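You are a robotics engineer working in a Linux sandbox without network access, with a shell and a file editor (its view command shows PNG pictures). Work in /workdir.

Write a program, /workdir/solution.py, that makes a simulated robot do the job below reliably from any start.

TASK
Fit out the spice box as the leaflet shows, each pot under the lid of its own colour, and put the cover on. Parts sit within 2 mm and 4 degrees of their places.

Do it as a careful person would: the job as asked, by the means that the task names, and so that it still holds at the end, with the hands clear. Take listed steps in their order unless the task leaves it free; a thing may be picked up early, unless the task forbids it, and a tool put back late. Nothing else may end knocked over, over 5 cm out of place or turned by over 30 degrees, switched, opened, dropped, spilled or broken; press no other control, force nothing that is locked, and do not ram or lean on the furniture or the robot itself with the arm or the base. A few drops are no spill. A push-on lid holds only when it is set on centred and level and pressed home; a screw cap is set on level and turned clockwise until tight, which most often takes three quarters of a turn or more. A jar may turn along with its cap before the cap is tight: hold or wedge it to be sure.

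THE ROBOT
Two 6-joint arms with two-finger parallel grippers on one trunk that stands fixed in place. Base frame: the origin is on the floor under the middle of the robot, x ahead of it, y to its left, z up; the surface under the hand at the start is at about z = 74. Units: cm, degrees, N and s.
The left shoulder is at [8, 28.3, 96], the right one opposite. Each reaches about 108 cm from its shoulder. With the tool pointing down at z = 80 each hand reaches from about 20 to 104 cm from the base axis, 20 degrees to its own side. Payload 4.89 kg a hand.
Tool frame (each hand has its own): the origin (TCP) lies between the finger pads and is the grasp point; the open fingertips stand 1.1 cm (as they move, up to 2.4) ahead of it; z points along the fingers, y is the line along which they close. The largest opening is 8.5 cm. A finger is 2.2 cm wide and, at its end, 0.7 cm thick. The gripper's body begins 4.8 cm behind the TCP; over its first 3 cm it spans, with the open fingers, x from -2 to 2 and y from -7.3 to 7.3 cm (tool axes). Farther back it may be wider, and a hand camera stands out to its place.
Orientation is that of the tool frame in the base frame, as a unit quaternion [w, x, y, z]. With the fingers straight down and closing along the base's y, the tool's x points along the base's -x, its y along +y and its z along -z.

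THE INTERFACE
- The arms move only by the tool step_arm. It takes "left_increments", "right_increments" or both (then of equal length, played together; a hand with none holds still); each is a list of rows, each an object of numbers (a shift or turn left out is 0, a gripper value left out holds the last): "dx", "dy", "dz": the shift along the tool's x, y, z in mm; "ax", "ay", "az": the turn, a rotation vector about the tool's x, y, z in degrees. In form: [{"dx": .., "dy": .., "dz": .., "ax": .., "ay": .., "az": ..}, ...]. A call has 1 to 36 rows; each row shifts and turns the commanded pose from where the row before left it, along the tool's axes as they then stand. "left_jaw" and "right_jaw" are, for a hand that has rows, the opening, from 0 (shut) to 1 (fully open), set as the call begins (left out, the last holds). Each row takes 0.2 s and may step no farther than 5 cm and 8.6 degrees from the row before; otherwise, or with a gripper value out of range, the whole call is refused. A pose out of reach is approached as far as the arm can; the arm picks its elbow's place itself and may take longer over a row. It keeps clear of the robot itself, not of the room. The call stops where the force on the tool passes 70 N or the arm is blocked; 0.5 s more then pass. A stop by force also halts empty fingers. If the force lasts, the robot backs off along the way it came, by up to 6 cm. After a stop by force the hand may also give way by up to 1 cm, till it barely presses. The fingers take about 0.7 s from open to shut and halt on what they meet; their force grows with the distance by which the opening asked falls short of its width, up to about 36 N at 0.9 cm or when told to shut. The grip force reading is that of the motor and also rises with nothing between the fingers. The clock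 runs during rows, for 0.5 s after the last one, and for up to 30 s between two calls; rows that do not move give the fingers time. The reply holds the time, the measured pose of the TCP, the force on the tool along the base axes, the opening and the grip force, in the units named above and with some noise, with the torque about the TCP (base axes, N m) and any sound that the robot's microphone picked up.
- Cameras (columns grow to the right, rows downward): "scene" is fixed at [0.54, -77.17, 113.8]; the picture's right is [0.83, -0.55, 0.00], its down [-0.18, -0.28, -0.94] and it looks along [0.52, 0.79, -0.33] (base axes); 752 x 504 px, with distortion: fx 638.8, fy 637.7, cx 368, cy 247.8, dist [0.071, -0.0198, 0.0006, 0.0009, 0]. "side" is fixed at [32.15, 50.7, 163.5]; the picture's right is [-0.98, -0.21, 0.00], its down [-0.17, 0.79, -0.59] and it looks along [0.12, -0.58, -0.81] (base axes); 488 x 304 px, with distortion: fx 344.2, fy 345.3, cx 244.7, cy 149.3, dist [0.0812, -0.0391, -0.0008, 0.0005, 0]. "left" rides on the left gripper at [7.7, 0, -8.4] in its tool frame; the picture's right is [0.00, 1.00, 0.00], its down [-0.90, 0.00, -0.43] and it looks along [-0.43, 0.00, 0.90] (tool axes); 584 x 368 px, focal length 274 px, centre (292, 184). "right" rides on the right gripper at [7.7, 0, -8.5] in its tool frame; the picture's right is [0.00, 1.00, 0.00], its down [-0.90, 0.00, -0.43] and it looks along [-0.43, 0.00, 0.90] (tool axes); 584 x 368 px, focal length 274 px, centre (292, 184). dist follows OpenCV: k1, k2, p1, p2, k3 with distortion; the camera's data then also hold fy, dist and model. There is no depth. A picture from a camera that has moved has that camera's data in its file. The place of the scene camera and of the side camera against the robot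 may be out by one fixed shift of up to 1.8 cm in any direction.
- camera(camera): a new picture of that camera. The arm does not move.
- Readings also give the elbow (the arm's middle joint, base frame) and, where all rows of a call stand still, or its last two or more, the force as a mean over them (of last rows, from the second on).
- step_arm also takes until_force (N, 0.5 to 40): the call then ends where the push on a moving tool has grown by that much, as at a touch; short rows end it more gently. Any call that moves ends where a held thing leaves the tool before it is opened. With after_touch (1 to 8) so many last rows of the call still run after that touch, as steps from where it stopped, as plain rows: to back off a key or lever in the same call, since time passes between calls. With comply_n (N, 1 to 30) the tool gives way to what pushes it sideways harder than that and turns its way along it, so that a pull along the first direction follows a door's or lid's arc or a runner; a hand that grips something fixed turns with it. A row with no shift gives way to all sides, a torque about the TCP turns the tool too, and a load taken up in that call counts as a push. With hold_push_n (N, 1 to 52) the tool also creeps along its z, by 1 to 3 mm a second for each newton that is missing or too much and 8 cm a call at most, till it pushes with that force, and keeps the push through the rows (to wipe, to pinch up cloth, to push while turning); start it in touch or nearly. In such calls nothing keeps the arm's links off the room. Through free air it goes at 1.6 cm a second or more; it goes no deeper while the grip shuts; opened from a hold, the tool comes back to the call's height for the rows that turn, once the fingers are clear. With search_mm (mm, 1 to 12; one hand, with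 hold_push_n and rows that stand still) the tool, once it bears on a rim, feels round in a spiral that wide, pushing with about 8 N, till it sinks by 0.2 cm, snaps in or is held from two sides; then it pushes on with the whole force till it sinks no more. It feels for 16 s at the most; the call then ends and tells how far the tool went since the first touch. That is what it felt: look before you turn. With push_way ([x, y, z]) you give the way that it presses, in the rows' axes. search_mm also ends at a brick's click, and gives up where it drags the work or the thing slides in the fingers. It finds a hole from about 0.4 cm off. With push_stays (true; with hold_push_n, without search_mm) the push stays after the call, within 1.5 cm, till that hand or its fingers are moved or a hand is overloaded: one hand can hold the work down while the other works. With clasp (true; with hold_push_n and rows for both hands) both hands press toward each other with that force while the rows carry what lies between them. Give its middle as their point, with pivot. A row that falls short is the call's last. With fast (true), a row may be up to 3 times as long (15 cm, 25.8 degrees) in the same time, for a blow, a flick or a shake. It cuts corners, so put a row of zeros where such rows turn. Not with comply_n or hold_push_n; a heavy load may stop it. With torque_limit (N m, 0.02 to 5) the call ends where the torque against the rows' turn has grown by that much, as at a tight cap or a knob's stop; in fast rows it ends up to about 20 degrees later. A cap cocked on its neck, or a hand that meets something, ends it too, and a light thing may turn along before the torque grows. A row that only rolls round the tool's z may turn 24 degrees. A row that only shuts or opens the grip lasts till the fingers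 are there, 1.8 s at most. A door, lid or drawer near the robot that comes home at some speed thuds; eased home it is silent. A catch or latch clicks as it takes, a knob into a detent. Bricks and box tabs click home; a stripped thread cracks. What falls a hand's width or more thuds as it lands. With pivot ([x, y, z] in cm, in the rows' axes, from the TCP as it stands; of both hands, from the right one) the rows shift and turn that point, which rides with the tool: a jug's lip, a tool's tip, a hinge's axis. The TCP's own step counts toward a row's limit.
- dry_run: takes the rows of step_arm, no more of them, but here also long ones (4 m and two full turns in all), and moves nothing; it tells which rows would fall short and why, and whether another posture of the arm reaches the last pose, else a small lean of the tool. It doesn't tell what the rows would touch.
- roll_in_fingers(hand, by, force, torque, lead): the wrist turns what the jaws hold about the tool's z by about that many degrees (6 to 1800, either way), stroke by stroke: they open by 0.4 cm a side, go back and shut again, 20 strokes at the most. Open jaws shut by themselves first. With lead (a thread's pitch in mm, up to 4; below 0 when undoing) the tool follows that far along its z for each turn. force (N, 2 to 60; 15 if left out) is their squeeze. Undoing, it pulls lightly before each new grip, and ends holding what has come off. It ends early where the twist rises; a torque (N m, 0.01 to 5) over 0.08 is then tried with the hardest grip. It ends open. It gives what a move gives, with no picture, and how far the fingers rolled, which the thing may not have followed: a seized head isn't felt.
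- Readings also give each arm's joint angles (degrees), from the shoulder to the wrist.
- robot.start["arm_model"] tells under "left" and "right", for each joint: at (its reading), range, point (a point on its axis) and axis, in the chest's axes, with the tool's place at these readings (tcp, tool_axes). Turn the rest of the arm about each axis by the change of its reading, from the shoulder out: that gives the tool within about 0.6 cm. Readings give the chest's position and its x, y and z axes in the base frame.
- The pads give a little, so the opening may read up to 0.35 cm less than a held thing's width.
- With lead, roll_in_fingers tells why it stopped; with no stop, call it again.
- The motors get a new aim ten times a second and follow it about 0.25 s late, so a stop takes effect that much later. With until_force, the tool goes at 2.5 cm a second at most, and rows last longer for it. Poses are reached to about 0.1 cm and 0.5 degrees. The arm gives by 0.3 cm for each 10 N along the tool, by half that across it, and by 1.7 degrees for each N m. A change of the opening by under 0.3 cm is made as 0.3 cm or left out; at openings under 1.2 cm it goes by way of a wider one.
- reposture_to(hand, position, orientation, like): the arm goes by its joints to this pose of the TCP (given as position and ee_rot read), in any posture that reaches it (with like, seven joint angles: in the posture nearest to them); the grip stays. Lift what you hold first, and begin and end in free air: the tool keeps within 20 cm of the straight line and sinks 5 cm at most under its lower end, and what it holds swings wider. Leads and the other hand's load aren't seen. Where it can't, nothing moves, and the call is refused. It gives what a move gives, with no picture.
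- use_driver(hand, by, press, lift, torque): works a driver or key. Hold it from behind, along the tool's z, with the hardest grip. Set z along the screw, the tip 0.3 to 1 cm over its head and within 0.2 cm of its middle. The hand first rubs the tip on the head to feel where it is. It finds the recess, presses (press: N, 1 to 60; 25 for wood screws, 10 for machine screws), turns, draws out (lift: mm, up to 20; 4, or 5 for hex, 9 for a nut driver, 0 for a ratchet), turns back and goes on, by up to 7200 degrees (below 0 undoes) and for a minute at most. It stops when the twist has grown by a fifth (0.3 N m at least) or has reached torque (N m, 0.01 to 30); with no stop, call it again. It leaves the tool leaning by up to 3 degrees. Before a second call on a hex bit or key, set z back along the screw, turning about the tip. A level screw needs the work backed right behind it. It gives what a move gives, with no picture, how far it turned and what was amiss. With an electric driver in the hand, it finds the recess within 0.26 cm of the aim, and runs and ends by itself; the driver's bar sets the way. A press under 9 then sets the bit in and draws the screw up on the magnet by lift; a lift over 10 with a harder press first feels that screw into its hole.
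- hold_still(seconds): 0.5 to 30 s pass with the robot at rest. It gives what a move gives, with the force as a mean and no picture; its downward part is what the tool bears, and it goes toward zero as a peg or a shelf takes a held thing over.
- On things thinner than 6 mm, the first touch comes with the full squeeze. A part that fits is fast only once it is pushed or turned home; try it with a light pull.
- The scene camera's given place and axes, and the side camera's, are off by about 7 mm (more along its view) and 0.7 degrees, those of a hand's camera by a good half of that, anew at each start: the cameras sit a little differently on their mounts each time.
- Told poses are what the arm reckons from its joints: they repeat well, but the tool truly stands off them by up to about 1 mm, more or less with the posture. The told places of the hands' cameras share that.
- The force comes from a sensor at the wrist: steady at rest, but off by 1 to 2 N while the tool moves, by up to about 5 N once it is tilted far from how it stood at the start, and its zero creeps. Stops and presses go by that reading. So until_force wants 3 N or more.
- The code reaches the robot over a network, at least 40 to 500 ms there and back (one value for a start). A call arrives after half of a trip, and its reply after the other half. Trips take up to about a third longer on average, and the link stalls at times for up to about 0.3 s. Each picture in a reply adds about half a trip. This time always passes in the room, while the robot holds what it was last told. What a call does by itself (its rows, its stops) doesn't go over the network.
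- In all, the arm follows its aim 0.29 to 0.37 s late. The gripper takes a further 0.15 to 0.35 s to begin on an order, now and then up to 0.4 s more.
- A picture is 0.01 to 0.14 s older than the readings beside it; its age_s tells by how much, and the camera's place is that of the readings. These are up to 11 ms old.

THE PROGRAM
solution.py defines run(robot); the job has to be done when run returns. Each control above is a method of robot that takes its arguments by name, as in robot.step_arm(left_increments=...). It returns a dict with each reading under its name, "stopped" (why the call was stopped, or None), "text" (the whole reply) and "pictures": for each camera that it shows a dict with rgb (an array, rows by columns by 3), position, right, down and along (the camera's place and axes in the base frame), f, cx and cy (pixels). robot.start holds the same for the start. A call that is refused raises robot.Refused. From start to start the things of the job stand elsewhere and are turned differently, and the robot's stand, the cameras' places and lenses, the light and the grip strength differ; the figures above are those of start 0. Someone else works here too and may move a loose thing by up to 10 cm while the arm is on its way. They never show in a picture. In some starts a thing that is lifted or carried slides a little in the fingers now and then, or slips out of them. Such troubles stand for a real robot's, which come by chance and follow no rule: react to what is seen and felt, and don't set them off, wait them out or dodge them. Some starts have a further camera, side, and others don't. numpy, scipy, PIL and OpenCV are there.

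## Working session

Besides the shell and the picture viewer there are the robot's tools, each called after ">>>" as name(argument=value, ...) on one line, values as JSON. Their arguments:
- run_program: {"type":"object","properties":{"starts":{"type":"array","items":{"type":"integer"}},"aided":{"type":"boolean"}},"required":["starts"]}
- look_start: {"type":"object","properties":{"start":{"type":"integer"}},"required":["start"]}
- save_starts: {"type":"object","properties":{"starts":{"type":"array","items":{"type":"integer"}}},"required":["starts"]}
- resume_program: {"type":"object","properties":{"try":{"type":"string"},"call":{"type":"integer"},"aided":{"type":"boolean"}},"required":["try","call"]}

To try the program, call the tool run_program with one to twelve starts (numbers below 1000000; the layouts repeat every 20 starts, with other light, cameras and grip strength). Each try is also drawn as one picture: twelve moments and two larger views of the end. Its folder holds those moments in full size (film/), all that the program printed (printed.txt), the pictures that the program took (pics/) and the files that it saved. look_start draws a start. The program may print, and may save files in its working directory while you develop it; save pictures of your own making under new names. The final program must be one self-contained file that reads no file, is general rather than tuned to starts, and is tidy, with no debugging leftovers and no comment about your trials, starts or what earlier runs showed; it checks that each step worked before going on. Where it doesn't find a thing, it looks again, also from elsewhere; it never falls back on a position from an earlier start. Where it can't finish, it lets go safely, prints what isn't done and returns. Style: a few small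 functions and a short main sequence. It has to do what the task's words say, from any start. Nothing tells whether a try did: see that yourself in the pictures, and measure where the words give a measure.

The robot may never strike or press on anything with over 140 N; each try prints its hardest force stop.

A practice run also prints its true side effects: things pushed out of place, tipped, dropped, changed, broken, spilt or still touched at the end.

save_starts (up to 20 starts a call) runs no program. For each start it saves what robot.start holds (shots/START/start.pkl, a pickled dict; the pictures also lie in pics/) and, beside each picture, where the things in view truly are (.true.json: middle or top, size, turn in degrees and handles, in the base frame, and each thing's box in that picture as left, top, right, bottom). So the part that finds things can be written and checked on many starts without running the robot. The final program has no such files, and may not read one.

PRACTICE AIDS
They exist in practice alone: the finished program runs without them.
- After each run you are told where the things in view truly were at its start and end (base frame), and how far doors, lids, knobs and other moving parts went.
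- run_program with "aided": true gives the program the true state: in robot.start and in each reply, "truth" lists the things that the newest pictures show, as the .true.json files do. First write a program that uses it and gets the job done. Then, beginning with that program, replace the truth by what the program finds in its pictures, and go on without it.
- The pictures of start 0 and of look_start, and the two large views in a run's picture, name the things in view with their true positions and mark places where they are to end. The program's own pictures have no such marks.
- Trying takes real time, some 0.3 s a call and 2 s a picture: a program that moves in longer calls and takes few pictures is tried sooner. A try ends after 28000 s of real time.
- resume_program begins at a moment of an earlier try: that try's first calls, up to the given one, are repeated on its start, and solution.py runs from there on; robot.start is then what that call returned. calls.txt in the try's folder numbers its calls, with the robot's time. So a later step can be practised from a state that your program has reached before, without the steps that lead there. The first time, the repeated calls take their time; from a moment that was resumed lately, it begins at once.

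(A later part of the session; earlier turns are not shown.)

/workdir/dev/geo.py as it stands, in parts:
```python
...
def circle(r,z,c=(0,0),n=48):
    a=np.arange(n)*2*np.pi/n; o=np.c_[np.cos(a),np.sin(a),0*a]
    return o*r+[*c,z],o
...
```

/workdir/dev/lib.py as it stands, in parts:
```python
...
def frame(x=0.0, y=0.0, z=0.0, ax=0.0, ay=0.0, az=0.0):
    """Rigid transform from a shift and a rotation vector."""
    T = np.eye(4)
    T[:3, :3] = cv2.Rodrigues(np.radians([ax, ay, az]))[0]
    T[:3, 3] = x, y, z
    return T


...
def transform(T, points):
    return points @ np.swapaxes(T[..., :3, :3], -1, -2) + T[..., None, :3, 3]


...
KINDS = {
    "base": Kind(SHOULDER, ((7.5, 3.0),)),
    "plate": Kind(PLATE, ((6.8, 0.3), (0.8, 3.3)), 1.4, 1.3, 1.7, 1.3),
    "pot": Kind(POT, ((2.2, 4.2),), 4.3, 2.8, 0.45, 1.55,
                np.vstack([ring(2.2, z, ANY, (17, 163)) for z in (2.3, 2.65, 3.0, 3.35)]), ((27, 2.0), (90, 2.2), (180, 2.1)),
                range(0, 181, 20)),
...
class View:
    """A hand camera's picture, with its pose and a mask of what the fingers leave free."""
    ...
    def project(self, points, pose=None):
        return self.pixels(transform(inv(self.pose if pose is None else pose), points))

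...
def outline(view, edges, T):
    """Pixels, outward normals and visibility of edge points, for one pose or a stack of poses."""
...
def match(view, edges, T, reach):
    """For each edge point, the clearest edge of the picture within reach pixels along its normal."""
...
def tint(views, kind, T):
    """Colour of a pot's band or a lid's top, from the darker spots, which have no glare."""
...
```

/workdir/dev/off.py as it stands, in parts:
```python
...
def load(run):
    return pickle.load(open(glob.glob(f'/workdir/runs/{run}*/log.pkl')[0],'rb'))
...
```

>>> run_program(starts=[50,52,54,55,57,58,59,60,61,63])

```text
start 50: the program ran to its end; ended at 645 s after 326 calls; force stops 0; side effects: none; picture: runs/022_start50/film.png
truly, at the start (base frame, cm): well plate middle [53.8, 31.3, 76.5], turned -14.0 degrees; red spice pot middle [39.7, 20.6, 77.0], turned 152.0 degrees; red pot lid middle [60.9, 7.9, 76.0], turned 91.0 degrees; green spice pot middle [32.5, 4.8, 77.0], turned 139.0 degrees; green pot lid middle [59.9, -8.7, 76.0], turned 141.0 degrees; blue spice pot middle [51.2, 19.8, 77.0], turned 176.0 degrees; blue pot lid middle [31.1, -2.4, 76.0], turned 156.0 degrees; white spice pot middle [39.0, -29.3, 77.0], turned 56.0 degrees; white pot lid middle [37.4, 33.6, 76.0], turned 96.0 degrees; spice box cover middle [54.9, -30.9, 78.4], turned -55.0 degrees; spice box base middle [48.5, 0.0, 76.4], turned -90.0 degrees; blue felt board middle [46.5, 0.0, 74.4], turned -90.0 degrees; spice box leaflet middle [81.2, 12.5, 87.3], turned -75.0 degrees; brass paperweight middle [47.0, 62.5, 74.8], turned 100.0 degrees; red pill case middle [38.0, 62.5, 74.9], turned 90.0 degrees; green trinket case middle [57.0, 66.0, 74.8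], turned -96.0 degrees
truly, at the end (base frame, cm): well plate middle [48.5, 0.0, 78.2], turned 0.0 degrees; red spice pot middle [51.6, 3.0, 77.4], turned -164.0 degrees; red pot lid middle [51.5, 3.0, 80.0], turned 91.0 degrees; green spice pot middle [51.6, -3.1, 77.4], turned 88.0 degrees; green pot lid middle [51.6, -3.1, 80.0], turned 141.0 degrees; blue spice pot middle [45.4, -3.1, 77.4], turned -139.0 degrees; blue pot lid middle [45.5, -3.2, 80.0], turned 156.0 degrees; white spice pot middle [45.4, 3.1, 77.4], turned 13.0 degrees; white pot lid middle [45.4, 3.2, 80.0], turned 97.0 degrees; spice box cover middle [48.5, 0.0, 80.7], turned -90.0 degrees; brass paperweight middle [47.0, 62.5, 74.8], turned 100.0 degrees; red pill case middle [38.0, 62.5, 74.9], turned 90.0 degrees; green trinket case middle [57.0, 66.0, 74.8], turned -96.0 degrees; brown mailer right inner wall middle [43.0, 70.3, 74.1], turned to 0.0 degrees (shut 90.0, open 0.0); brown mailer right outer wall middle [43.0, 76.7, 74.1], turned to -0.0 degrees (shut 90.0, open 0.0); brown mailer right back ear middle [51.4, 77.5, 74.1], turned to 0.0 degrees (shut 90.0, open 0.0)
truly, parts that move: brown mailer right inner wall turns from 90 (shut) to 0 (open) degrees: 0 at the start, 0 to 0 on the way, 0 at the end; brown mailer right wall top turns from 90 (shut) to 0 (open) degrees: 0 at the start, 0 to 0 on the way, 0 at the end; brown mailer right outer wall turns from 90 (shut) to 0 (open) degrees: -0 at the start, -0 to -0 on the way, -0 at the end; brown mailer right back ear turns from 90 (shut) to 0 (open) degrees: 0 at the start, 0 to 0 on the way, 0 at the end
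the pot is not where it was; looking again
The spice box is fitted out and covered.

start 52: the program ran to its end; ended at 920 s after 405 calls; force stops 0; side effects: none; picture: runs/022_start52/film.png
truly, at the start (base frame, cm): well plate middle [71.5, 40.1, 76.5], turned -102.0 degrees; red spice pot middle [48.4, -15.3, 77.0], turned -180.0 degrees; red pot lid middle [57.4, 39.5, 76.0], turned -48.0 degrees; green spice pot middle [43.5, 37.3, 77.0], turned -173.0 degrees; green pot lid middle [55.5, -16.5, 76.0], turned -14.0 degrees; blue spice pot middle [41.4, 6.5, 77.0], turned 1.0 degrees; blue pot lid middle [69.8, -0.6, 76.0], turned -38.0 degrees; white spice pot middle [42.6, 14.4, 77.0], turned 58.0 degrees; white pot lid middle [41.4, 22.4, 76.0], turned -75.0 degrees; spice box cover middle [69.2, -23.2, 78.2], turned 14.0 degrees; spice box base middle [58.5, 10.0, 76.4], turned -90.0 degrees; blue felt board middle [56.5, 10.0, 74.4], turned -90.0 degrees; brass paperweight middle [57.0, 72.5, 74.8], turned 100.0 degrees; red pill case middle [48.0, 72.5, 74.9], turned 90.0 degrees; green trinket case middle [67.0, 76.0, 74.8], turned -96.0 degrees; brown mailer right inner wall middle [53.0, 80.3, 74.1], turned to 0.0 degrees (shut 90.0, open 0.0)
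truly, at the end (base frame, cm): well plate middle [58.5, 10.0, 78.2], turned -90.0 degrees; red spice pot middle [61.6, 13.2, 77.4], turned -135.0 degrees; red pot lid middle [61.7, 13.2, 80.0], turned -48.0 degrees; green spice pot middle [61.7, 6.8, 77.4], turned 143.0 degrees; green pot lid middle [61.6, 6.9, 80.0], turned -14.0 degrees; blue spice pot middle [55.4, 6.9, 77.4], turned 71.0 degrees; blue pot lid middle [55.3, 6.9, 80.0], turned -38.0 degrees; white spice pot middle [55.4, 13.0, 77.4], turned 14.0 degrees; white pot lid middle [55.3, 13.0, 80.0], turned -48.0 degrees; spice box cover middle [58.5, 10.0, 80.7], turned 0.0 degrees; red pill case middle [48.0, 72.5, 74.9], turned 90.0 degrees; brass paperweight middle [57.0, 72.5, 74.8], turned 100.0 degrees; brown mailer right inner wall middle [53.0, 80.3, 74.1], turned to 0.0 degrees (shut 90.0, open 0.0); green trinket case middle [67.0, 76.0, 74.8], turned -96.0 degrees; brown mailer right wall top middle [53.0, 83.5, 74.1], turned to 0.0 degrees (shut 90.0, open 0.0)
truly, parts that move: brown mailer right inner wall turns from 90 (shut) to 0 (open) degrees: 0 at the start, 0 to 0 on the way, 0 at the end; brown mailer right wall top turns from 90 (shut) to 0 (open) degrees: 0 at the start, 0 to 0 on the way, 0 at the end
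the right hand was held up: stopped in row 5 (right hand): the held thing left the tool; the commanded pose is now the measured one; looking again
the left hand was held up: stopped in row 6 (left hand): the held thing left the tool; the commanded pose is now the measured one; looking again
The spice box is fitted out and covered.

start 54: the program ran to its end; ended at 747 s after 359 calls; force stops 0; side effects: none; picture: runs/022_start54/film.png
truly, at the start (base frame, cm): well plate middle [70.7, 35.8, 76.5], turned 69.0 degrees; red spice pot middle [40.7, 11.3, 77.0], turned 65.0 degrees; red pot lid middle [51.8, 43.6, 75.6], turned 149.0 degrees; green spice pot middle [42.0, 27.6, 77.0], turned -21.0 degrees; green pot lid middle [46.1, -32.6, 75.8], turned 49.0 degrees; blue spice pot middle [52.6, 28.6, 77.0], turned 133.0 degrees; blue pot lid middle [44.3, -2.0, 76.0], turned -48.0 degrees; white spice pot middle [67.2, -18.1, 77.0], turned 60.0 degrees; white pot lid middle [66.6, 22.3, 76.0], turned -166.0 degrees; spice box cover middle [60.4, -31.5, 78.4], turned -6.0 degrees; brass paperweight middle [57.0, 67.5, 74.8], turned 100.0 degrees; spice box base middle [58.5, 5.0, 76.4], turned -90.0 degrees; blue felt board middle [56.5, 5.0, 74.4], turned -90.0 degrees; green trinket case middle [67.0, 71.0, 74.8], turned -96.0 degrees; red pill case middle [48.0, 67.5, 74.9], turned 90.0 degrees; spice box leaflet middle [87.7, 2.5, 87.3], turned -83.0 degrees
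truly, at the end (base frame, cm): well plate middle [58.5, 5.0, 78.2], turned 90.0 degrees; red spice pot middle [61.5, 8.1, 77.4], turned 109.0 degrees; red pot lid middle [61.6, 8.2, 80.0], turned 148.0 degrees; green spice pot middle [61.7, 1.9, 77.4], turned -71.0 degrees; green pot lid middle [61.7, 1.9, 80.0], turned 127.0 degrees; blue spice pot middle [55.4, 2.0, 77.4], turned 178.0 degrees; blue pot lid middle [55.4, 2.0, 80.0], turned -49.0 degrees; white spice pot middle [55.4, 8.1, 77.4], turned 16.0 degrees; white pot lid middle [55.4, 8.1, 80.0], turned -166.0 degrees; spice box cover middle [58.6, 5.0, 80.7], turned 0.0 degrees; red pill case middle [48.0, 67.5, 74.9], turned 90.0 degrees; brass paperweight middle [57.0, 67.5, 74.8], turned 100.0 degrees; brown mailer right inner wall middle [53.0, 75.3, 74.1], turned to 0.0 degrees (shut 90.0, open 0.0); brown mailer right wall top middle [53.0, 78.5, 74.1], turned to 0.0 degrees (shut 90.0, open 0.0); green trinket case middle [67.0, 71.0, 74.8], turned -96.0 degrees; brown mailer right front ear middle [44.6, 82.5, 74.1], turned to -0.0 degrees (shut 90.0, open 0.0)
truly, parts that move: brown mailer right inner wall turns from 90 (shut) to 0 (open) degrees: 0 at the start, 0 to 0 on the way, 0 at the end; brown mailer right wall top turns from 90 (shut) to 0 (open) degrees: 0 at the start, 0 to 0 on the way, 0 at the end; brown mailer right front ear turns from 90 (shut) to 0 (open) degrees: -0 at the start, -0 to -0 on the way, -0 at the end; brown mailer right outer wall turns from 90 (shut) to 0 (open) degrees: -0 at the start, -0 to -0 on the way, -0 at the end
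the pot is not where it was; looking again
The spice box is fitted out and covered.

start 55: the program ran to its end; ended at 637 s after 318 calls; force stops 0; side effects: none; picture: runs/022_start55/film.png
truly, at the start (base frame, cm): well plate middle [75.6, 30.6, 76.5], turned 77.0 degrees; red spice pot middle [50.7, -10.8, 77.0], turned -83.0 degrees; red pot lid middle [57.8, 38.6, 75.6], turned -58.0 degrees; green spice pot middle [56.0, 6.3, 77.0], turned 166.0 degrees; green pot lid middle [79.3, -9.4, 76.0], turned -4.0 degrees; blue spice pot middle [51.8, -0.7, 77.0], turned 14.0 degrees; blue pot lid middle [50.9, -34.1, 76.0], turned -87.0 degrees; white spice pot middle [67.9, -19.4, 77.0], turned 67.0 degrees; white pot lid middle [78.6, 15.3, 76.0], turned -56.0 degrees; spice box cover middle [69.8, -35.9, 78.4], turned -85.0 degrees; brass paperweight middle [67.0, 62.5, 74.8], turned 100.0 degrees; red pill case middle [58.0, 62.5, 74.9], turned 90.0 degrees; spice box base middle [68.5, 0.0, 76.4], turned -90.0 degrees; blue felt board middle [66.5, 0.0, 74.4], turned -90.0 degrees; green trinket case middle [77.0, 66.0, 74.8], turned -96.0 degrees; brown mailer right inner wall middle [63.0, 70.3, 74.1], turned to 0.0 degrees (shut 90.0, open 0.0)
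truly, at the end (base frame, cm): well plate middle [68.5, 0.0, 78.2], turned 90.0 degrees; red spice pot middle [71.6, 3.0, 77.4], turned -38.0 degrees; red pot lid middle [71.6, 3.0, 80.0], turned 27.0 degrees; green spice pot middle [71.6, -3.1, 77.4], turned 121.0 degrees; green pot lid middle [71.6, -3.1, 80.0], turned -3.0 degrees; blue spice pot middle [65.4, -3.1, 77.4], turned 60.0 degrees; blue pot lid middle [65.3, -3.1, 80.0], turned -87.0 degrees; white spice pot middle [65.4, 3.1, 77.4], turned 21.0 degrees; white pot lid middle [65.4, 3.2, 80.0], turned -57.0 degrees; spice box cover middle [68.5, 0.0, 80.7], turned -90.0 degrees; red pill case middle [58.0, 62.5, 74.9], turned 90.0 degrees; brass paperweight middle [67.0, 62.5, 74.8], turned 100.0 degrees; brown mailer right inner wall middle [63.0, 70.3, 74.1], turned to 0.0 degrees (shut 90.0, open 0.0); brown mailer right front ear middle [54.6, 77.5, 74.1], turned to -0.0 degrees (shut 90.0, open 0.0); brown mailer right wall top middle [63.0, 73.5, 74.1], turned to 0.0 degrees (shut 90.0, open 0.0); brown mailer right outer wall middle [63.0, 76.7, 74.1], turned to -0.0 degrees (shut 90.0, open 0.0)
truly, parts that move: brown mailer right inner wall turns from 90 (shut) to 0 (open) degrees: 0 at the start, 0 to 0 on the way, 0 at the end; brown mailer right front ear turns from 90 (shut) to 0 (open) degrees: -0 at the start, -0 to -0 on the way, -0 at the end; brown mailer right wall top turns from 90 (shut) to 0 (open) degrees: 0 at the start, 0 to 0 on the way, 0 at the end; brown mailer right outer wall turns from 90 (shut) to 0 (open) degrees: -0 at the start, -0 to -0 on the way, -0 at the end
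The spice box is fitted out and covered.

start 57: the program ran to its end; ended at 628 s after 339 calls; force stops 0; side effects: none; picture: runs/022_start57/film.png
truly, at the start (base frame, cm): well plate middle [75.1, 28.9, 76.5], turned 103.0 degrees; red spice pot middle [57.5, -7.9, 77.0], turned 174.0 degrees; red pot lid middle [60.4, -15.0, 76.0], turned -37.0 degrees; green spice pot middle [61.3, 15.2, 77.0], turned 105.0 degrees; green pot lid middle [83.5, -20.7, 76.0], turned -74.0 degrees; blue spice pot middle [61.9, 0.8, 77.0], turned -107.0 degrees; blue pot lid middle [64.4, -37.0, 76.0], turned 156.0 degrees; white spice pot middle [69.2, 9.8, 77.0], turned -119.0 degrees; white pot lid middle [56.5, 32.9, 75.7], turned 164.0 degrees; spice box cover middle [79.9, -34.6, 78.4], turned -171.0 degrees; spice box base middle [73.5, -5.0, 76.4], turned -90.0 degrees; blue felt board middle [71.5, -5.0, 74.4], turned -90.0 degrees
truly, at the end (base frame, cm): well plate middle [73.5, -5.0, 78.2], turned 90.0 degrees; red spice pot middle [76.6, -1.8, 77.4], turned -143.0 degrees; red pot lid middle [76.6, -1.8, 80.0], turned -38.0 degrees; green spice pot middle [76.6, -8.1, 77.4], turned 61.0 degrees; green pot lid middle [76.6, -8.1, 80.0], turned -74.0 degrees; blue spice pot middle [70.4, -8.1, 77.4], turned -62.0 degrees; blue pot lid middle [70.4, -8.1, 80.0], turned 156.0 degrees; white spice pot middle [70.4, -1.9, 77.4], turned -164.0 degrees; white pot lid middle [70.5, -1.9, 80.0], turned 88.0 degrees; spice box cover middle [73.5, -4.9, 80.7], turned 180.0 degrees; red pill case middle [63.0, 57.5, 74.9], turned 90.0 degrees; brown mailer right front ear middle [59.6, 72.5, 74.1], turned to -0.0 degrees (shut 90.0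, open 0.0); brown mailer right inner wall middle [68.0, 65.4, 74.1], turned to 0.0 degrees (shut 90.0, open 0.0); brass paperweight middle [72.0, 57.5, 74.8], turned 100.0 degrees; brown mailer right wall top middle [68.0, 68.5, 74.1], turned to 0.0 degrees (shut 90.0, open 0.0); brown mailer right outer wall middle [68.0, 71.8, 74.1], turned to -0.0 degrees (shut 90.0, open 0.0)
truly, parts that move: brown mailer right front ear turns from 90 (shut) to 0 (open) degrees: -0 at the start, -0 to -0 on the way, -0 at the end; brown mailer right inner wall turns from 90 (shut) to 0 (open) degrees: 0 at the start, 0 to 0 on the way, 0 at the end; brown mailer right wall top turns from 90 (shut) to 0 (open) degrees: 0 at the start, 0 to 0 on the way, 0 at the end; brown mailer right outer wall turns from 90 (shut) to 0 (open) degrees: -0 at the start, -0 to -0 on the way, -0 at the end
The spice box is fitted out and covered.

start 58: the program ran to its end; ended at 764 s after 330 calls; force stops 0; side effects: none; picture: runs/022_start58/film.png
truly, at the start (base frame, cm): well plate middle [63.6, 39.3, 76.5], turned -101.0 degrees; red spice pot middle [43.7, -13.4, 77.0], turned -95.0 degrees; red pot lid middle [42.1, 12.5, 76.0], turned -107.0 degrees; green spice pot middle [36.3, 25.8, 77.0], turned -144.0 degrees; green pot lid middle [44.7, -21.7, 76.0], turned 126.0 degrees; blue spice pot middle [58.0, 20.8, 77.0], turned 17.0 degrees; blue pot lid middle [35.8, -27.9, 75.7], turned 109.0 degrees; white spice pot middle [44.7, 26.7, 77.0], turned 14.0 degrees; white pot lid middle [51.4, 43.9, 76.0], turned 76.0 degrees; spice box cover middle [59.2, -20.1, 78.4], turned 112.0 degrees; spice box leaflet middle [86.9, 0.1, 87.3], turned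 -110.0 degrees; spice box base middle [53.5, 10.0, 76.4], turned -90.0 degrees; blue felt board middle [51.5, 10.0, 74.4], turned -90.0 degrees
truly, at the end (base frame, cm): well plate middle [53.5, 10.0, 78.2], turned -90.0 degrees; red spice pot middle [56.6, 13.1, 77.4], turned -50.0 degrees; red pot lid middle [56.6, 13.1, 80.0], turned -107.0 degrees; green spice pot middle [56.6, 6.9, 77.4], turned 171.0 degrees; green pot lid middle [56.6, 6.8, 80.0], turned 126.0 degrees; blue spice pot middle [50.5, 6.9, 77.4], turned 19.0 degrees; blue pot lid middle [50.5, 6.9, 80.0], turned 107.0 degrees; white spice pot middle [50.4, 13.1, 77.4], turned -31.0 degrees; white pot lid middle [50.4, 13.1, 80.0], turned 75.0 degrees; spice box cover middle [53.5, 10.0, 80.7], turned 90.0 degrees
the left hand was held up: stopped in row 4 (left hand): the held thing left the tool; the commanded pose is now the measured one; looking again
The spice box is fitted out and covered.

start 59: the program ran to its end; ended at 944 s after 465 calls; force stops 0; side effects: none; picture: runs/022_start59/film.png
truly, at the start (base frame, cm): well plate middle [62.2, 20.8, 76.5], turned 150.0 degrees; red spice pot middle [42.8, -23.7, 77.0], turned -87.0 degrees; red pot lid middle [45.6, 18.2, 76.0], turned -142.0 degrees; green spice pot middle [64.0, 7.3, 77.0], turned 90.0 degrees; green pot lid middle [39.0, -31.1, 76.0], turned 134.0 degrees; blue spice pot middle [56.6, 33.7, 76.6], turned 166.0 degrees; blue pot lid middle [67.1, -18.3, 76.0], turned -76.0 degrees; white spice pot middle [37.9, 10.4, 77.0], turned 165.0 degrees; white pot lid middle [54.5, 7.3, 76.0], turned 154.0 degrees; spice box cover middle [61.5, -37.9, 78.4], turned 78.0 degrees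; spice box leaflet middle [84.5, -17.8, 87.3], turned -84.0 degrees; spice box base middle [53.5, -5.0, 76.4], turned -90.0 degrees; blue felt board middle [51.5, -5.0, 74.4], turned -90.0 degrees
truly, at the end (base frame, cm): well plate middle [53.5, -5.0, 78.2], turned -180.0 degrees; red spice pot middle [56.5, -1.9, 77.4], turned -39.0 degrees; red pot lid middle [56.6, -1.9, 80.0], turned -142.0 degrees; green spice pot middle [56.6, -8.1, 77.4], turned 45.0 degrees; green pot lid middle [56.6, -8.1, 80.0], turned 133.0 degrees; blue spice pot middle [50.4, -8.1, 77.4], turned -148.0 degrees; blue pot lid middle [50.4, -8.1, 80.0], turned -76.0 degrees; white spice pot middle [50.4, -1.9, 77.4], turned 120.0 degrees; white pot lid middle [50.4, -1.8, 80.0], turned 149.0 degrees; spice box cover middle [53.5, -5.0, 80.7], turned 90.0 degrees; green trinket case middle [62.0, 61.0, 74.8], turned -96.0 degrees; brown mailer right lid wing middle [65.0, 73.7, 74.1], turned to 0.0 degrees (shut 90.0, open 0.0)
truly, parts that move: brown mailer right inner wall turns from 90 (shut) to 0 (open) degrees: 0 at the start, 0 to 0 on the way, 0 at the end; brown mailer right outer wall turns from 90 (shut) to 0 (open) degrees: -0 at the start, -0 to -0 on the way, -0 at the end; brown mailer right back ear turns from 90 (shut) to 0 (open) degrees: 0 at the start, 0 to 0 on the way, 0 at the end; brown mailer right lid wing turns from 90 (shut) to 0 (open) degrees: 0 at the start, 0 to 0 on the way, 0 at the end
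the right hand was held up: stopped in row 5 (right hand): the held thing left the tool; the commanded pose is now the measured one; looking again
the right hand was held up: stopped in row 7 (right hand): the held thing left the tool; the commanded pose is now the measured one; looking again
the pot has to be set down first; looking again
the pot is not where it was; looking again
The spice box is fitted out and covered.

start 60: the program ran to its end; ended at 717 s after 315 calls; force stops 0; side effects: none; picture: runs/022_start60/film.png
truly, at the start (base frame, cm): well plate middle [47.9, 28.1, 76.5], turned 160.0 degrees; red spice pot middle [32.2, -12.1, 77.0], turned 114.0 degrees; red pot lid middle [58.3, 12.3, 76.0], turned 66.0 degrees; green spice pot middle [49.8, 15.8, 77.0], turned 125.0 degrees; green pot lid middle [35.3, -37.8, 75.7], turned -21.0 degrees; blue spice pot middle [35.4, 24.2, 77.0], turned -95.0 degrees; blue pot lid middle [34.1, 4.9, 76.0], turned 162.0 degrees; white spice pot middle [43.7, -33.2, 77.0], turned 135.0 degrees; white pot lid middle [37.6, 14.3, 76.0], turned -46.0 degrees; spice box cover middle [57.2, -26.3, 78.4], turned -63.0 degrees; spice box base middle [48.5, 0.0, 76.4], turned -90.0 degrees; blue felt board middle [46.5, 0.0, 74.4], turned -90.0 degrees; spice box leaflet middle [82.9, -6.0, 87.3], turned -96.0 degrees; brass paperweight middle [47.0, 62.5, 74.8], turned 100.0 degrees; red pill case middle [38.0, 62.5, 74.9], turned 90.0 degrees; green trinket case middle [57.0, 66.0, 74.8], turned -96.0 degrees
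truly, at the end (base frame, cm): well plate middle [48.5, 0.0, 78.2], turned 180.0 degrees; red spice pot middle [51.6, 3.1, 77.4], turned 159.0 degrees; red pot lid middle [51.6, 3.0, 80.0], turned 66.0 degrees; green spice pot middle [51.7, -3.1, 77.4], turned 80.0 degrees; green pot lid middle [51.7, -3.1, 80.0], turned 52.0 degrees; blue spice pot middle [45.5, -3.1, 77.4], turned -50.0 degrees; blue pot lid middle [45.5, -3.1, 80.0], turned 163.0 degrees; white spice pot middle [45.5, 3.0, 77.4], turned 90.0 degrees; white pot lid middle [45.5, 3.0, 80.0], turned -46.0 degrees; spice box cover middle [48.5, 0.0, 80.7], turned -90.0 degrees; brass paperweight middle [47.0, 62.5, 74.8], turned 100.0 degrees; red pill case middle [38.0, 62.5, 74.9], turned 90.0 degrees; green trinket case middle [57.0, 66.0, 74.8], turned -96.0 degrees; brown mailer right inner wall middle [43.0, 70.3, 74.1], turned to 0.0 degrees (shut 90.0, open 0.0); brown mailer right wall top middle [43.0, 73.5, 74.1], turned to 0.0 degrees (shut 90.0, open 0.0); brown mailer right outer wall middle [43.0, 76.7, 74.1], turned to -0.0 degrees (shut 90.0, open 0.0)
truly, parts that move: brown mailer right inner wall turns from 90 (shut) to 0 (open) degrees: 0 at the start, 0 to 0 on the way, 0 at the end; brown mailer right wall top turns from 90 (shut) to 0 (open) degrees: 0 at the start, 0 to 0 on the way, 0 at the end; brown mailer right outer wall turns from 90 (shut) to 0 (open) degrees: -0 at the start, -0 to -0 on the way, -0 at the end
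The spice box is fitted out and covered.

start 61: the program ran to its end; ended at 669 s after 346 calls; force stops 0; side effects: none; picture: runs/022_start61/film.png
truly, at the start (base frame, cm): well plate middle [68.6, 31.3, 76.5], turned 142.0 degrees; red spice pot middle [79.8, -14.2, 77.0], turned 127.0 degrees; red pot lid middle [81.5, 28.5, 76.0], turned -174.0 degrees; green spice pot middle [60.9, 16.1, 77.0], turned 80.0 degrees; green pot lid middle [63.3, -25.2, 76.0], turned -90.0 degrees; blue spice pot middle [50.9, 16.1, 77.0], turned -61.0 degrees; blue pot lid middle [57.1, -37.6, 75.8], turned 11.0 degrees; white spice pot middle [56.2, -14.0, 77.0], turned 64.0 degrees; white pot lid middle [55.1, 33.1, 76.0], turned -133.0 degrees; spice box cover middle [77.1, -30.3, 78.4], turned 28.0 degrees; spice box base middle [68.5, 0.0, 76.4], turned -90.0 degrees; blue felt board middle [66.5, 0.0, 74.4], turned -90.0 degrees
truly, at the end (base frame, cm): well plate middle [68.5, 0.0, 78.2], turned -180.0 degrees; red spice pot middle [71.6, 3.2, 77.4], turned 171.0 degrees; red pot lid middle [71.6, 3.2, 80.0], turned -174.0 degrees; green spice pot middle [71.7, -3.1, 77.4], turned 35.0 degrees; green pot lid middle [71.7, -3.0, 80.0], turned -90.0 degrees; blue spice pot middle [65.4, 3.1, 77.4], turned -107.0 degrees; blue pot lid middle [65.5, -3.0, 80.0], turned 12.0 degrees; white spice pot middle [65.4, -3.1, 77.4], turned 109.0 degrees; white pot lid middle [65.4, 3.1, 80.0], turned -132.0 degrees; spice box cover middle [68.6, 0.0, 80.7], turned 0.0 degrees; red pill case middle [58.0, 62.5, 74.9], turned 90.0 degrees; brass paperweight middle [67.0, 62.5, 74.8], turned 100.0 degrees; brown mailer right inner wall middle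 [63.0, 70.3, 74.1], turned to 0.0 degrees (shut 90.0, open 0.0); brown mailer right front ear middle [54.6, 77.5, 74.1], turned to -0.0 degrees (shut 90.0, open 0.0); brown mailer right outer wall middle [63.0, 76.7, 74.1], turned to -0.0 degrees (shut 90.0, open 0.0)
truly, parts that move: brown mailer right inner wall turns from 90 (shut) to 0 (open) degrees: 0 at the start, 0 to 0 on the way, 0 at the end; brown mailer right front ear turns from 90 (shut) to 0 (open) degrees: -0 at the start, -0 to -0 on the way, -0 at the end; brown mailer right outer wall turns from 90 (shut) to 0 (open) degrees: -0 at the start, -0 to -0 on the way, -0 at the end
The spice box is fitted out and covered.

start 63: the program ran to its end; ended at 653 s after 300 calls; force stops 0; side effects: none; picture: runs/022_start63/film.png
truly, at the start (base frame, cm): well plate middle [55.1, 32.5, 76.5], turned -138.0 degrees; red spice pot middle [62.3, -1.9, 77.0], turned -163.0 degrees; red pot lid middle [55.2, 16.5, 76.0], turned -160.0 degrees; green spice pot middle [32.2, -4.1, 77.0], turned 5.0 degrees; green pot lid middle [39.1, -38.8, 76.0], turned -2.0 degrees; blue spice pot middle [33.7, 32.9, 76.8], turned 162.0 degrees; blue pot lid middle [33.8, -27.8, 76.0], turned 137.0 degrees; white spice pot middle [32.5, -11.5, 77.0], turned 107.0 degrees; white pot lid middle [40.8, 24.2, 76.0], turned 175.0 degrees; spice box cover middle [55.5, -27.0, 78.4], turned 36.0 degrees; spice box leaflet middle [79.7, -5.5, 87.3], turned -81.0 degrees; spice box base middle [48.5, -5.0, 76.4], turned -90.0 degrees; blue felt board middle [46.5, -5.0, 74.4], turned -90.0 degrees
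truly, at the end (base frame, cm): well plate middle [48.5, -5.0, 78.2], turned 180.0 degrees; red spice pot middle [51.7, -1.9, 77.4], turned -120.0 degrees; red pot lid middle [51.7, -1.9, 80.0], turned -159.0 degrees; green spice pot middle [51.6, -8.0, 77.4], turned -41.0 degrees; green pot lid middle [51.6, -8.0, 80.0], turned -2.0 degrees; blue spice pot middle [45.4, -8.1, 77.4], turned -150.0 degrees; blue pot lid middle [45.4, -8.1, 80.0], turned 137.0 degrees; white spice pot middle [45.5, -1.9, 77.4], turned 62.0 degrees; white pot lid middle [45.4, -1.9, 80.0], turned 174.0 degrees; spice box cover middle [48.5, -5.0, 80.7], turned -1.0 degrees; brass paperweight middle [47.0, 57.5, 74.8], turned 100.0 degrees; red pill case middle [38.0, 57.5, 74.9], turned 90.0 degrees; brown mailer right inner wall middle [43.0, 65.3, 74.1], turned to 0.0 degrees (shut 90.0, open 0.0); green trinket case middle [57.0, 61.0, 74.8], turned -96.0 degrees; brown mailer right wall top middle [43.0, 68.5, 74.1], turned to 0.0 degrees (shut 90.0, open 0.0); brown mailer right outer wall middle [43.0, 71.7, 74.1], turned to -0.0 degrees (shut 90.0, open 0.0)
truly, parts that move: brown mailer right inner wall turns from 90 (shut) to 0 (open) degrees: 0 at the start, 0 to 0 on the way, 0 at the end; brown mailer right wall top turns from 90 (shut) to 0 (open) degrees: 0 at the start, 0 to 0 on the way, 0 at the end; brown mailer right outer wall turns from 90 (shut) to 0 (open) degrees: -0 at the start, -0 to -0 on the way, -0 at the end; brown mailer right front ear turns from 90 (shut) to 0 (open) degrees: -0 at the start, -0 to -0 on the way, -0 at the end
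The spice box is fitted out and covered.
```

```bash
cd /workdir; grep -n -E "STEP|found|inspect|MISHAP|lid check" runs/022_start61/notes.txt | cut -c1-190; cat dev/show.sh; ls runs/022_start61/pics | head -50 | tr '\n' ' '
```

```text
5: 126.2 p027  inspect [57.28 -37.08 74.96 28.35 -0.42 -1.02] 0.75 moved [0.07 0.05 0.06 0.02 -0.43 0.00] lid [-0.08  0.19]
6: 126.2 p027  found plate [68.68 31.26 74.79 0.19 -0.18 -37.83] 0.99 [0. 0.] 
7: 126.2 p027  found pot [79.96 -14.25 75.10 -0.12 0.22 0.39] 0.91 [ 0.46 -0.05] 
8: 126.2 p027  found pot [50.93 16.09 74.81 0.55 -0.02 -0.13] 0.91 [0.   0.22] 
9: 126.2 p027  found pot [60.93 16.07 74.80 0.30 0.31 0.31] 0.90 [-0.2  -0.23] 
10: 126.2 p027  found cover [77.25 -30.37 75.00 -0.18 -0.20 28.10] 0.89 [0. 0.] 
11: 126.2 p027  found pot [56.35 -14.02 75.09 -0.30 -0.05 -0.05] 0.88 [-0.02 -0.07] 
12: 126.2 p027  found lid [63.41 -25.19 74.94 0.85 0.77 -0.00] 0.80 [-0.17 -0.37] 
13: 126.2 p027  found lid [55.17 33.09 74.67 -0.29 0.38 0.00] 0.68 [ 0.05 -0.12] 
14: 126.2 p027  found lid [81.55 28.43 74.59 -1.20 3.02 -0.00] 0.65 [ 0.48 -0.29] 
15: 126.2 p027  found lid [57.28 -37.08 74.96 28.35 -0.42 -1.02] 0.58 [-0.08  0.19] 
16: 126.2 p027 STEP plate None
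17: 136.9 p029  inspect [68.66 31.25 74.80 0.02 -0.25 -37.80] 0.98 moved [-0.01 -0.02 0.01 -0.14 -0.12 0.03] plate [0. 0.]
29: 173.1 p032 STEP plate None
30: 180.7 p034  inspect [68.67 -0.00 76.50 0.24 -0.46 0.05] 0.69 moved [0.12 0.05 0.02 0.28 -0.34 0.06] plate [0. 0.]
32: 180.7 p034 STEP pot red
33: 193.6 p036  inspect [79.92 -14.21 75.11 0.15 0.19 0.38] 0.76 moved [-0.04 0.03 0.01 0.27 -0.03 -0.00] pot [ 0.4  -0.15]
57: 262.7 p042 STEP pot red
58: 271.0 p044  inspect [71.71 3.28 75.52 0.16 0.03 44.92] 0.63 moved [-0.05 0.03 -0.02 0.14 0.11 0.02] pot [ 0.29 -0.56]
60: 271.0 p044 STEP pot green
62: 285.3 p046  inspect [60.94 16.06 74.84 0.08 0.52 0.61] 0.84 moved [0.01 -0.01 0.03 -0.23 0.20 0.30] pot [-0.17 -0.31]
70: 315.6 p048 STEP pot green
71: 321.6 p050  inspect [71.75 -3.13 75.17 0.05 -0.41 -44.53] 0.59 moved [0.05 -0.01 -0.07 0.15 -0.23 -0.27] pot [ 0.03 -0.49]
73: 321.6 p050 STEP pot blue
74: 331.7 p052  inspect [50.94 16.06 74.80 0.03 0.46 0.16] 0.86 moved [0.01 -0.04 -0.00 -0.52 0.48 0.28] pot [ 0.09 -0.09]
75: 331.7 p052 STEP pot blue
76: 343.3 p054  inspect [56.31 -13.97 75.10 0.73 0.35 -0.07] 0.66 moved [-0.04 0.05 0.01 1.03 0.40 -0.02] pot [ 0.01 -0.11]
84: 371.1 p056 STEP pot blue
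85: 379.5 p058  inspect [65.54 -3.13 75.45 -0.21 0.13 44.72] 0.52 moved [-0.09 -0.04 -0.06 -0.16 0.34 0.05] pot [ 0.09 -0.35]
87: 379.5 p058 STEP pot white
88: 391.9 p060  inspect [50.96 16.08 74.81 0.15 0.11 0.45] 0.84 moved [0.02 0.02 0.00 0.12 -0.35 0.29] pot [ 0.11 -0.1 ]
100: 430.7 p063 STEP pot white
101: 436.6 p065  inspect [65.53 3.05 75.18 0.37 0.38 -41.71] 0.60 moved [0.02 -0.04 -0.04 0.16 0.59 -0.11] pot [ 0.11 -0.19]
103: 436.6 p065 STEP lid red
104: 445.6 p067  inspect [81.56 28.45 74.71 0.23 1.17 -0.02] 0.89 moved [-0.00 0.02 0.11 1.43 -1.85 0.00] lid [ 0.49 -0.3 ]
112: 471.3 p069 STEP lid red
113: 477.9 p071  inspect [71.62 3.15 78.68 1.38 1.36 -0.18] 0.65 moved [-0.10 0.05 -0.13 1.42 1.48 0.00] lid [ 0.53 -0.29]
115: 477.9 p071 STEP lid green
116: 490.0 p073  inspect [63.45 -25.20 74.99 0.79 -0.05 -0.01] 0.85 moved [0.04 -0.01 0.05 -0.06 -0.82 0.00] lid [-0.19 -0.38]
125: 516.0 p075 STEP lid green
126: 522.5 p077  inspect [71.77 -3.00 79.03 0.26 0.49 -0.28] 0.75 moved [0.02 0.04 -0.07 0.14 0.58 0.00] lid [-0.16 -0.39]
128: 522.5 p077 STEP lid blue
129: 531.3 p079  inspect [57.29 -37.14 74.90 27.03 -0.61 -1.07] 0.75 moved [0.00 -0.08 -0.03 -1.32 -0.21 0.00] lid [-0.08  0.16]
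137: 557.6 p081 STEP lid blue
138: 564.2 p083  inspect [65.59 -3.04 79.08 -0.03 -0.76 -0.85] 0.73 moved [0.04 -0.01 -0.01 -0.14 -0.67 0.00] lid [-0.05  0.17]
140: 564.2 p083 STEP lid white
141: 575.8 p085  inspect [55.18 33.06 74.70 0.11 0.74 -0.00] 0.80 moved [0.02 -0.04 0.03 0.40 0.36 0.00] lid [ 0.02 -0.02]
149: 602.8 p087 STEP lid white
150: 609.3 p089  inspect [65.47 3.16 78.63 3.07 2.17 -0.18] 0.60 moved [-0.08 0.06 -0.17 3.11 2.29 0.00] lid [ 0.08 -0.15]
152: 609.3 p089 STEP cover None
153: 617.5 p091  lid check red 0.73 [ 0.52 -0.29]
155: 617.5 p091  lid check green 0.79 [-0.14 -0.39]
157: 617.5 p091  lid check blue 0.76 [-0.02  0.17]
159: 617.5 p091  lid check white 0.61 [ 0.07 -0.15]
161: 630.1 p093  inspect [77.24 -30.32 75.05 -0.10 0.09 28.14] 0.88 moved [0.01 0.05 0.05 0.15 0.25 0.04] cover [0. 0.]
169: 658.3 p095 STEP cover None
170: 664.3 p097  inspect [68.70 0.00 77.34 0.02 -0.13 -0.11] 0.90 moved [0.02 -0.07 -0.06 -0.09 -0.04 0.13] cover [0. 0.]
#!/bin/bash
# show.sh run from to width
grep -v "unreachable\|centred\| base \|SHORT\|LAG" /workdir/runs/$1/notes.txt | awk -v a=${2:-0} -v b=${3:-99999} '$1>=a && $1<=b' | sed -e "s/, 'known'.*//" -e 's/moved \[[^]]*\]//' -e 's/stopped in row/row/' -e 's/hand): the force.*//' -e "s/'//g" -e 's/\(\.[0-9]\)[0-9] \(-\?[0-9]*\.[0-9]\)[0-9] \(-\?[0-9]*\.[0-9]\)[0-9] \(-\?[0-9]*\)\.[0-9]* \(-\?[0-9]*\)\.[0-9]* \(-\?[0-9]*\)\.[0-9]*\]/\1 \2 \3 \4 \5 \6]/' | cut -c1-${4:-150}
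000_left.json 000_left.png 000_right.json 000_right.png 000_scene.json 000_scene.png 000_side.json 000_side.png 003_right.json 003_right.png 006_right.json 006_right.png 008_right.json 008_right.png 010_right.json 010_right.png 013_right.json 013_right.png 015_right.json 015_right.png 018_right.json 018_right.png 022_left.json 022_left.png 024_left.json 024_left.png 026_left.json 026_left.png 029_left.json 029_left.png 031_left.json 031_left.png 033_left.json 033_left.png 036_left.json 036_left.png 040_right.json 040_right.png 042_right.json 042_right.png 044_right.json 044_right.png 047_right.json 047_right.png 049_right.json 049_right.png 052_right.json 052_right.png 056_left.json 056_left.png 
```

View /workdir/runs/022_start61/film.png

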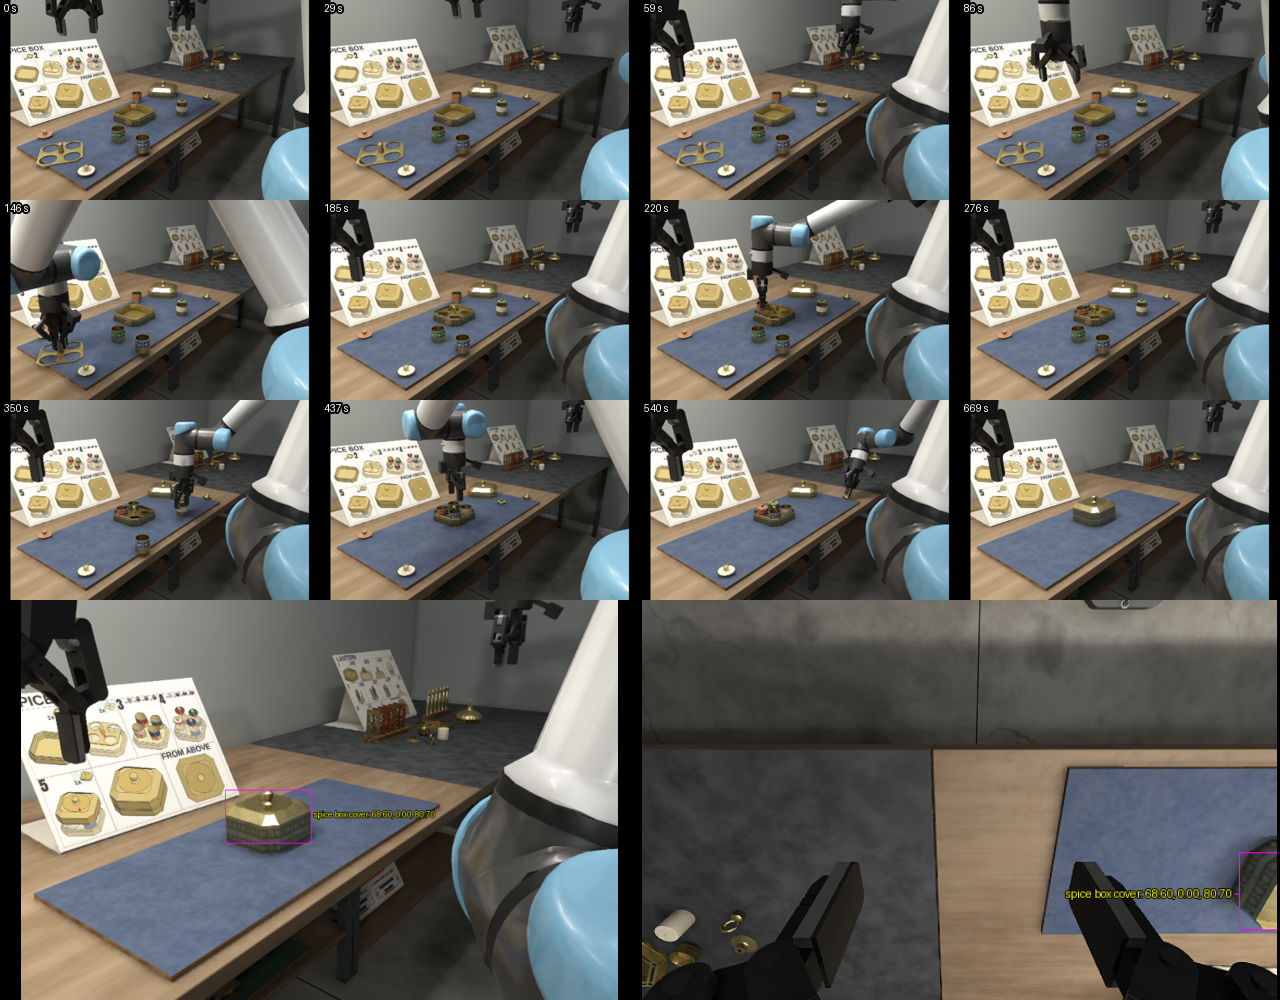

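```bash
cd /workdir/dev; cat > c1.py <<'E'
import pickle,sys,numpy as np,cv2
from lib import *
L=pickle.load(open('../runs/022_start61/log.pkl','rb'))
def V(i): e=L[i]; return View(e['picture'],e['mount'],e['tool'],e['width'])
tiles=[]
for idx,T in (((51,52),frame(50.94,16.06,74.8)),((53,54),frame(56.31,-13.97,75.1))):
    for i in idx:
        v=V(i); c=v.project(transform(T,np.array([[0,0,2.5]])))[0].astype(int)
        im=L[i]['picture']['rgb'][c[1]-50:c[1]+50,c[0]-50:c[0]+50]
        big=cv2.resize(im,None,fx=4,fy=4,interpolation=cv2.INTER_CUBIC); b2=big.copy()
        px,_,seen=outline(v,KINDS['pot'].paint,T)
        for p in px[seen]: cv2.circle(b2,tuple(((p-(c-50)+0.5)*4).astype(int).tolist()),1,(255,0,255),-1)
        tiles.append(np.vstack([big,b2]))
        print(i,tint([v],KINDS['pot'],T),seen.sum())
cv2.imwrite('/workdir/pics/c1.png',np.hstack(tiles)[...,::-1])
E
python3 c1.py
```

```text
51 [-0.00259856  0.1776074 ] 24
52 [ 0.12481965 -0.01747197] 21
53 [ 0.01168915 -0.08912262] 29
54 [ 0.00791426 -0.11188678] 28
```

View /workdir/pics/c1.png

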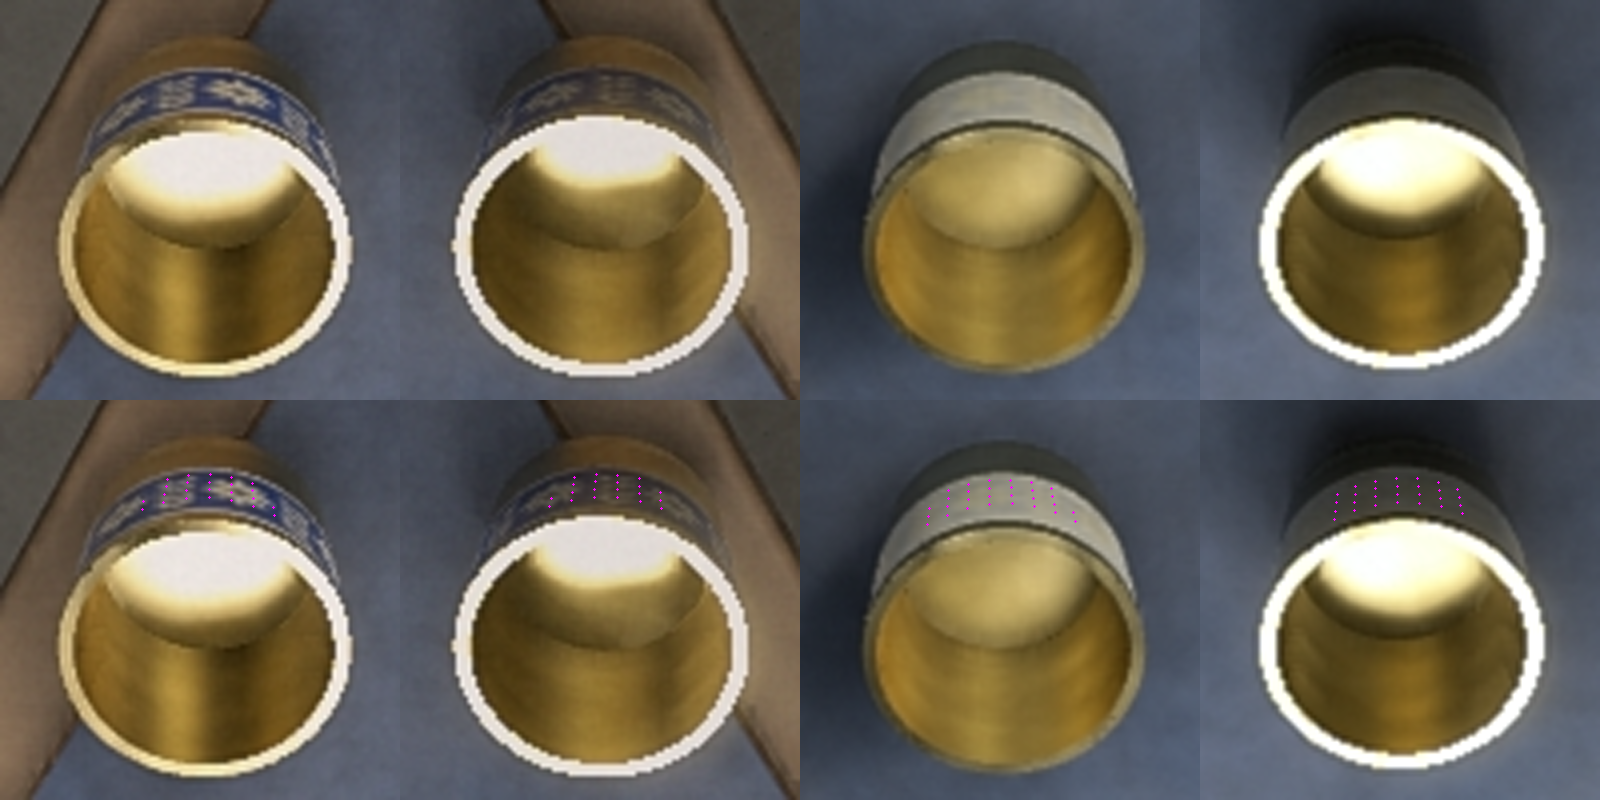

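```bash
cd /workdir/dev; ls -d ../runs/*/ | while read d; do [ -f $d/log.pkl ] && echo -n "$(basename $d) "; done; echo; cat > c2.py <<'E'
import pickle,sys,re,glob,json,os,numpy as np,cv2
from lib import *
def truth(s):
    th={}
    for f in glob.glob(f'../shots/{s%20}/pics/*.true.json'):
        for t in json.load(open(f))['things']: th[t['name']]=t
    return th
out=[]
for d in sorted(glob.glob('../runs/0*')):
    if not os.path.exists(d+'/log.pkl') or not os.path.exists(d+'/notes.txt') or int(d.split('/')[-1][:3])<12 or '021' in d: continue
    s=int(d.split('start')[1].split('_')[0]); th=truth(s)
    L=pickle.load(open(d+'/log.pkl','rb'))
    if not L or 'tag' not in L[0]: continue
    def label(name,T):
        c=(T@frame(z=KINDS[name].middle))[:3,3]
        for n,t in th.items():
            if n.endswith('spice pot' if name=='pot' else 'pot lid') and norm(np.subtract(t['centre'][:2],c[:2]))<1: return n.split()[0]
    def crop(i,name,T):
        e=L[i]; v=View(e['picture'],e['mount'],e['tool'],e['width'])
        c=v.project((T@frame(z=KINDS[name].middle))[None,:3,3])[0]
        if not (0<c[0]<584 and 0<c[1]<368): return None
        x0,y0=np.clip(c-60,0,[584-120,368-120]).astype(int)
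        return dict(rgb=e['picture']['rgb'][y0:y0+120,x0:x0+120].copy(),free=v.free[y0:y0+120,x0:x0+120].copy(),pose=v.pose,focal=v.focal,centre=v.centre-np.float32([x0,y0]),side=e['side'],i=i)
    n=0
    for l in open(d+'/notes.txt'):
        m=re.match(r'\s*[\d.]+ p(\d+)\s+found (pot|lid) \[(.*?)\]',l); m2=re.match(r'\s*[\d.]+ p(\d+)\s+inspect \[(.*?)\] ([\d.]+) moved \[.*?\] (pot|lid)',l)
        if m:
            p,name,T=int(m.group(1)),m.group(2),frame(*map(float,m.group(3).split()))
            idx=[i for i in range(p+1) if 'survey' in L[i]['tag'] and 'inspect' not in L[i]['tag'] and 'close' not in L[i]['tag']][-12:]
            kind='survey'
        elif m2 and float(m2.group(3))>0.52:
            p,name,T=int(m2.group(1)),m2.group(4),frame(*map(float,m2.group(2).split())); idx=[p-1,p]; kind='close'
        else: continue
        col=label(name,T)
        if col is None or T[2,3]>76: continue
        if kind=='survey':
            y0=th['blue felt board']['centre'][1]; side='left' if T[1,3]>y0 else 'right'
            idx=[i for i in idx if L[i]['side']==side]
        vs=[c for c in (crop(i,name,T) for i in idx) if c]
        out.append(dict(run=d[8:],p=p,name=name,colour=col,kind=kind,T=T,views=vs)); n+=1
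    print(d[8:],n,end='; ',flush=True)
pickle.dump(out,open('TINT.pkl','wb'))
E
python3 c2.py; ls -la TINT.pkl
```

```text
003_start0 004_start1 005_start1 006_start20 006_start21 006_start22 006_start23 006_start24 006_start25 006_start26 006_start27 006_start28 006_start29 007_start20 008_start22 008_start27 008_start28 008_start33 010_start22 010_start25 010_start26 011_start21 011_start24 012_start24 013_start22 013_start28 014_start30 014_start31 014_start32 014_start34 014_start35 014_start36 014_start37 014_start38 014_start39 014_start40 014_start41 014_start43 015_start31 015_start35 015_start39 015_start41 016_start31 016_start35 016_start40 016_start41 020_start42 020_start44 020_start45 020_start46 020_start47 020_start48 020_start49 020_start51 020_start53 020_start56 022_start50 022_start52 022_start54 022_start55 022_start57 022_start58 022_start59 022_start60 022_start61 022_start63 
013_start22 8; 013_start28 74; 014_start30 16; 014_start31 32; 014_start32 16; 014_start34 8; 014_start35 8; 014_start36 15; 014_start37 15; 014_start38 13; 014_start39 8; 014_start40 27; 014_start41 8; 014_start43 15; 015_start31 63; 015_start35 51; 015_start39 83; 015_start41 104; 016_start31 46; 016_start35 65; 016_start40 47; 016_start41 54; 020_start42 28; 020_start44 16; 020_start45 16; 020_start46 33; 020_start47 36; 020_start48 24; 020_start49 16; 020_start51 17; 020_start53 17; 020_start56 16; 022_start50 21; 022_start52 23; 022_start54 22; 022_start55 17; 022_start57 16; 022_start58 21; 022_start59 42; 022_start60 17; 022_start61 18; 022_start63 16; -rw-r--r-- 1 agent agent 274594054 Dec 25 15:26 TINT.pkl
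```

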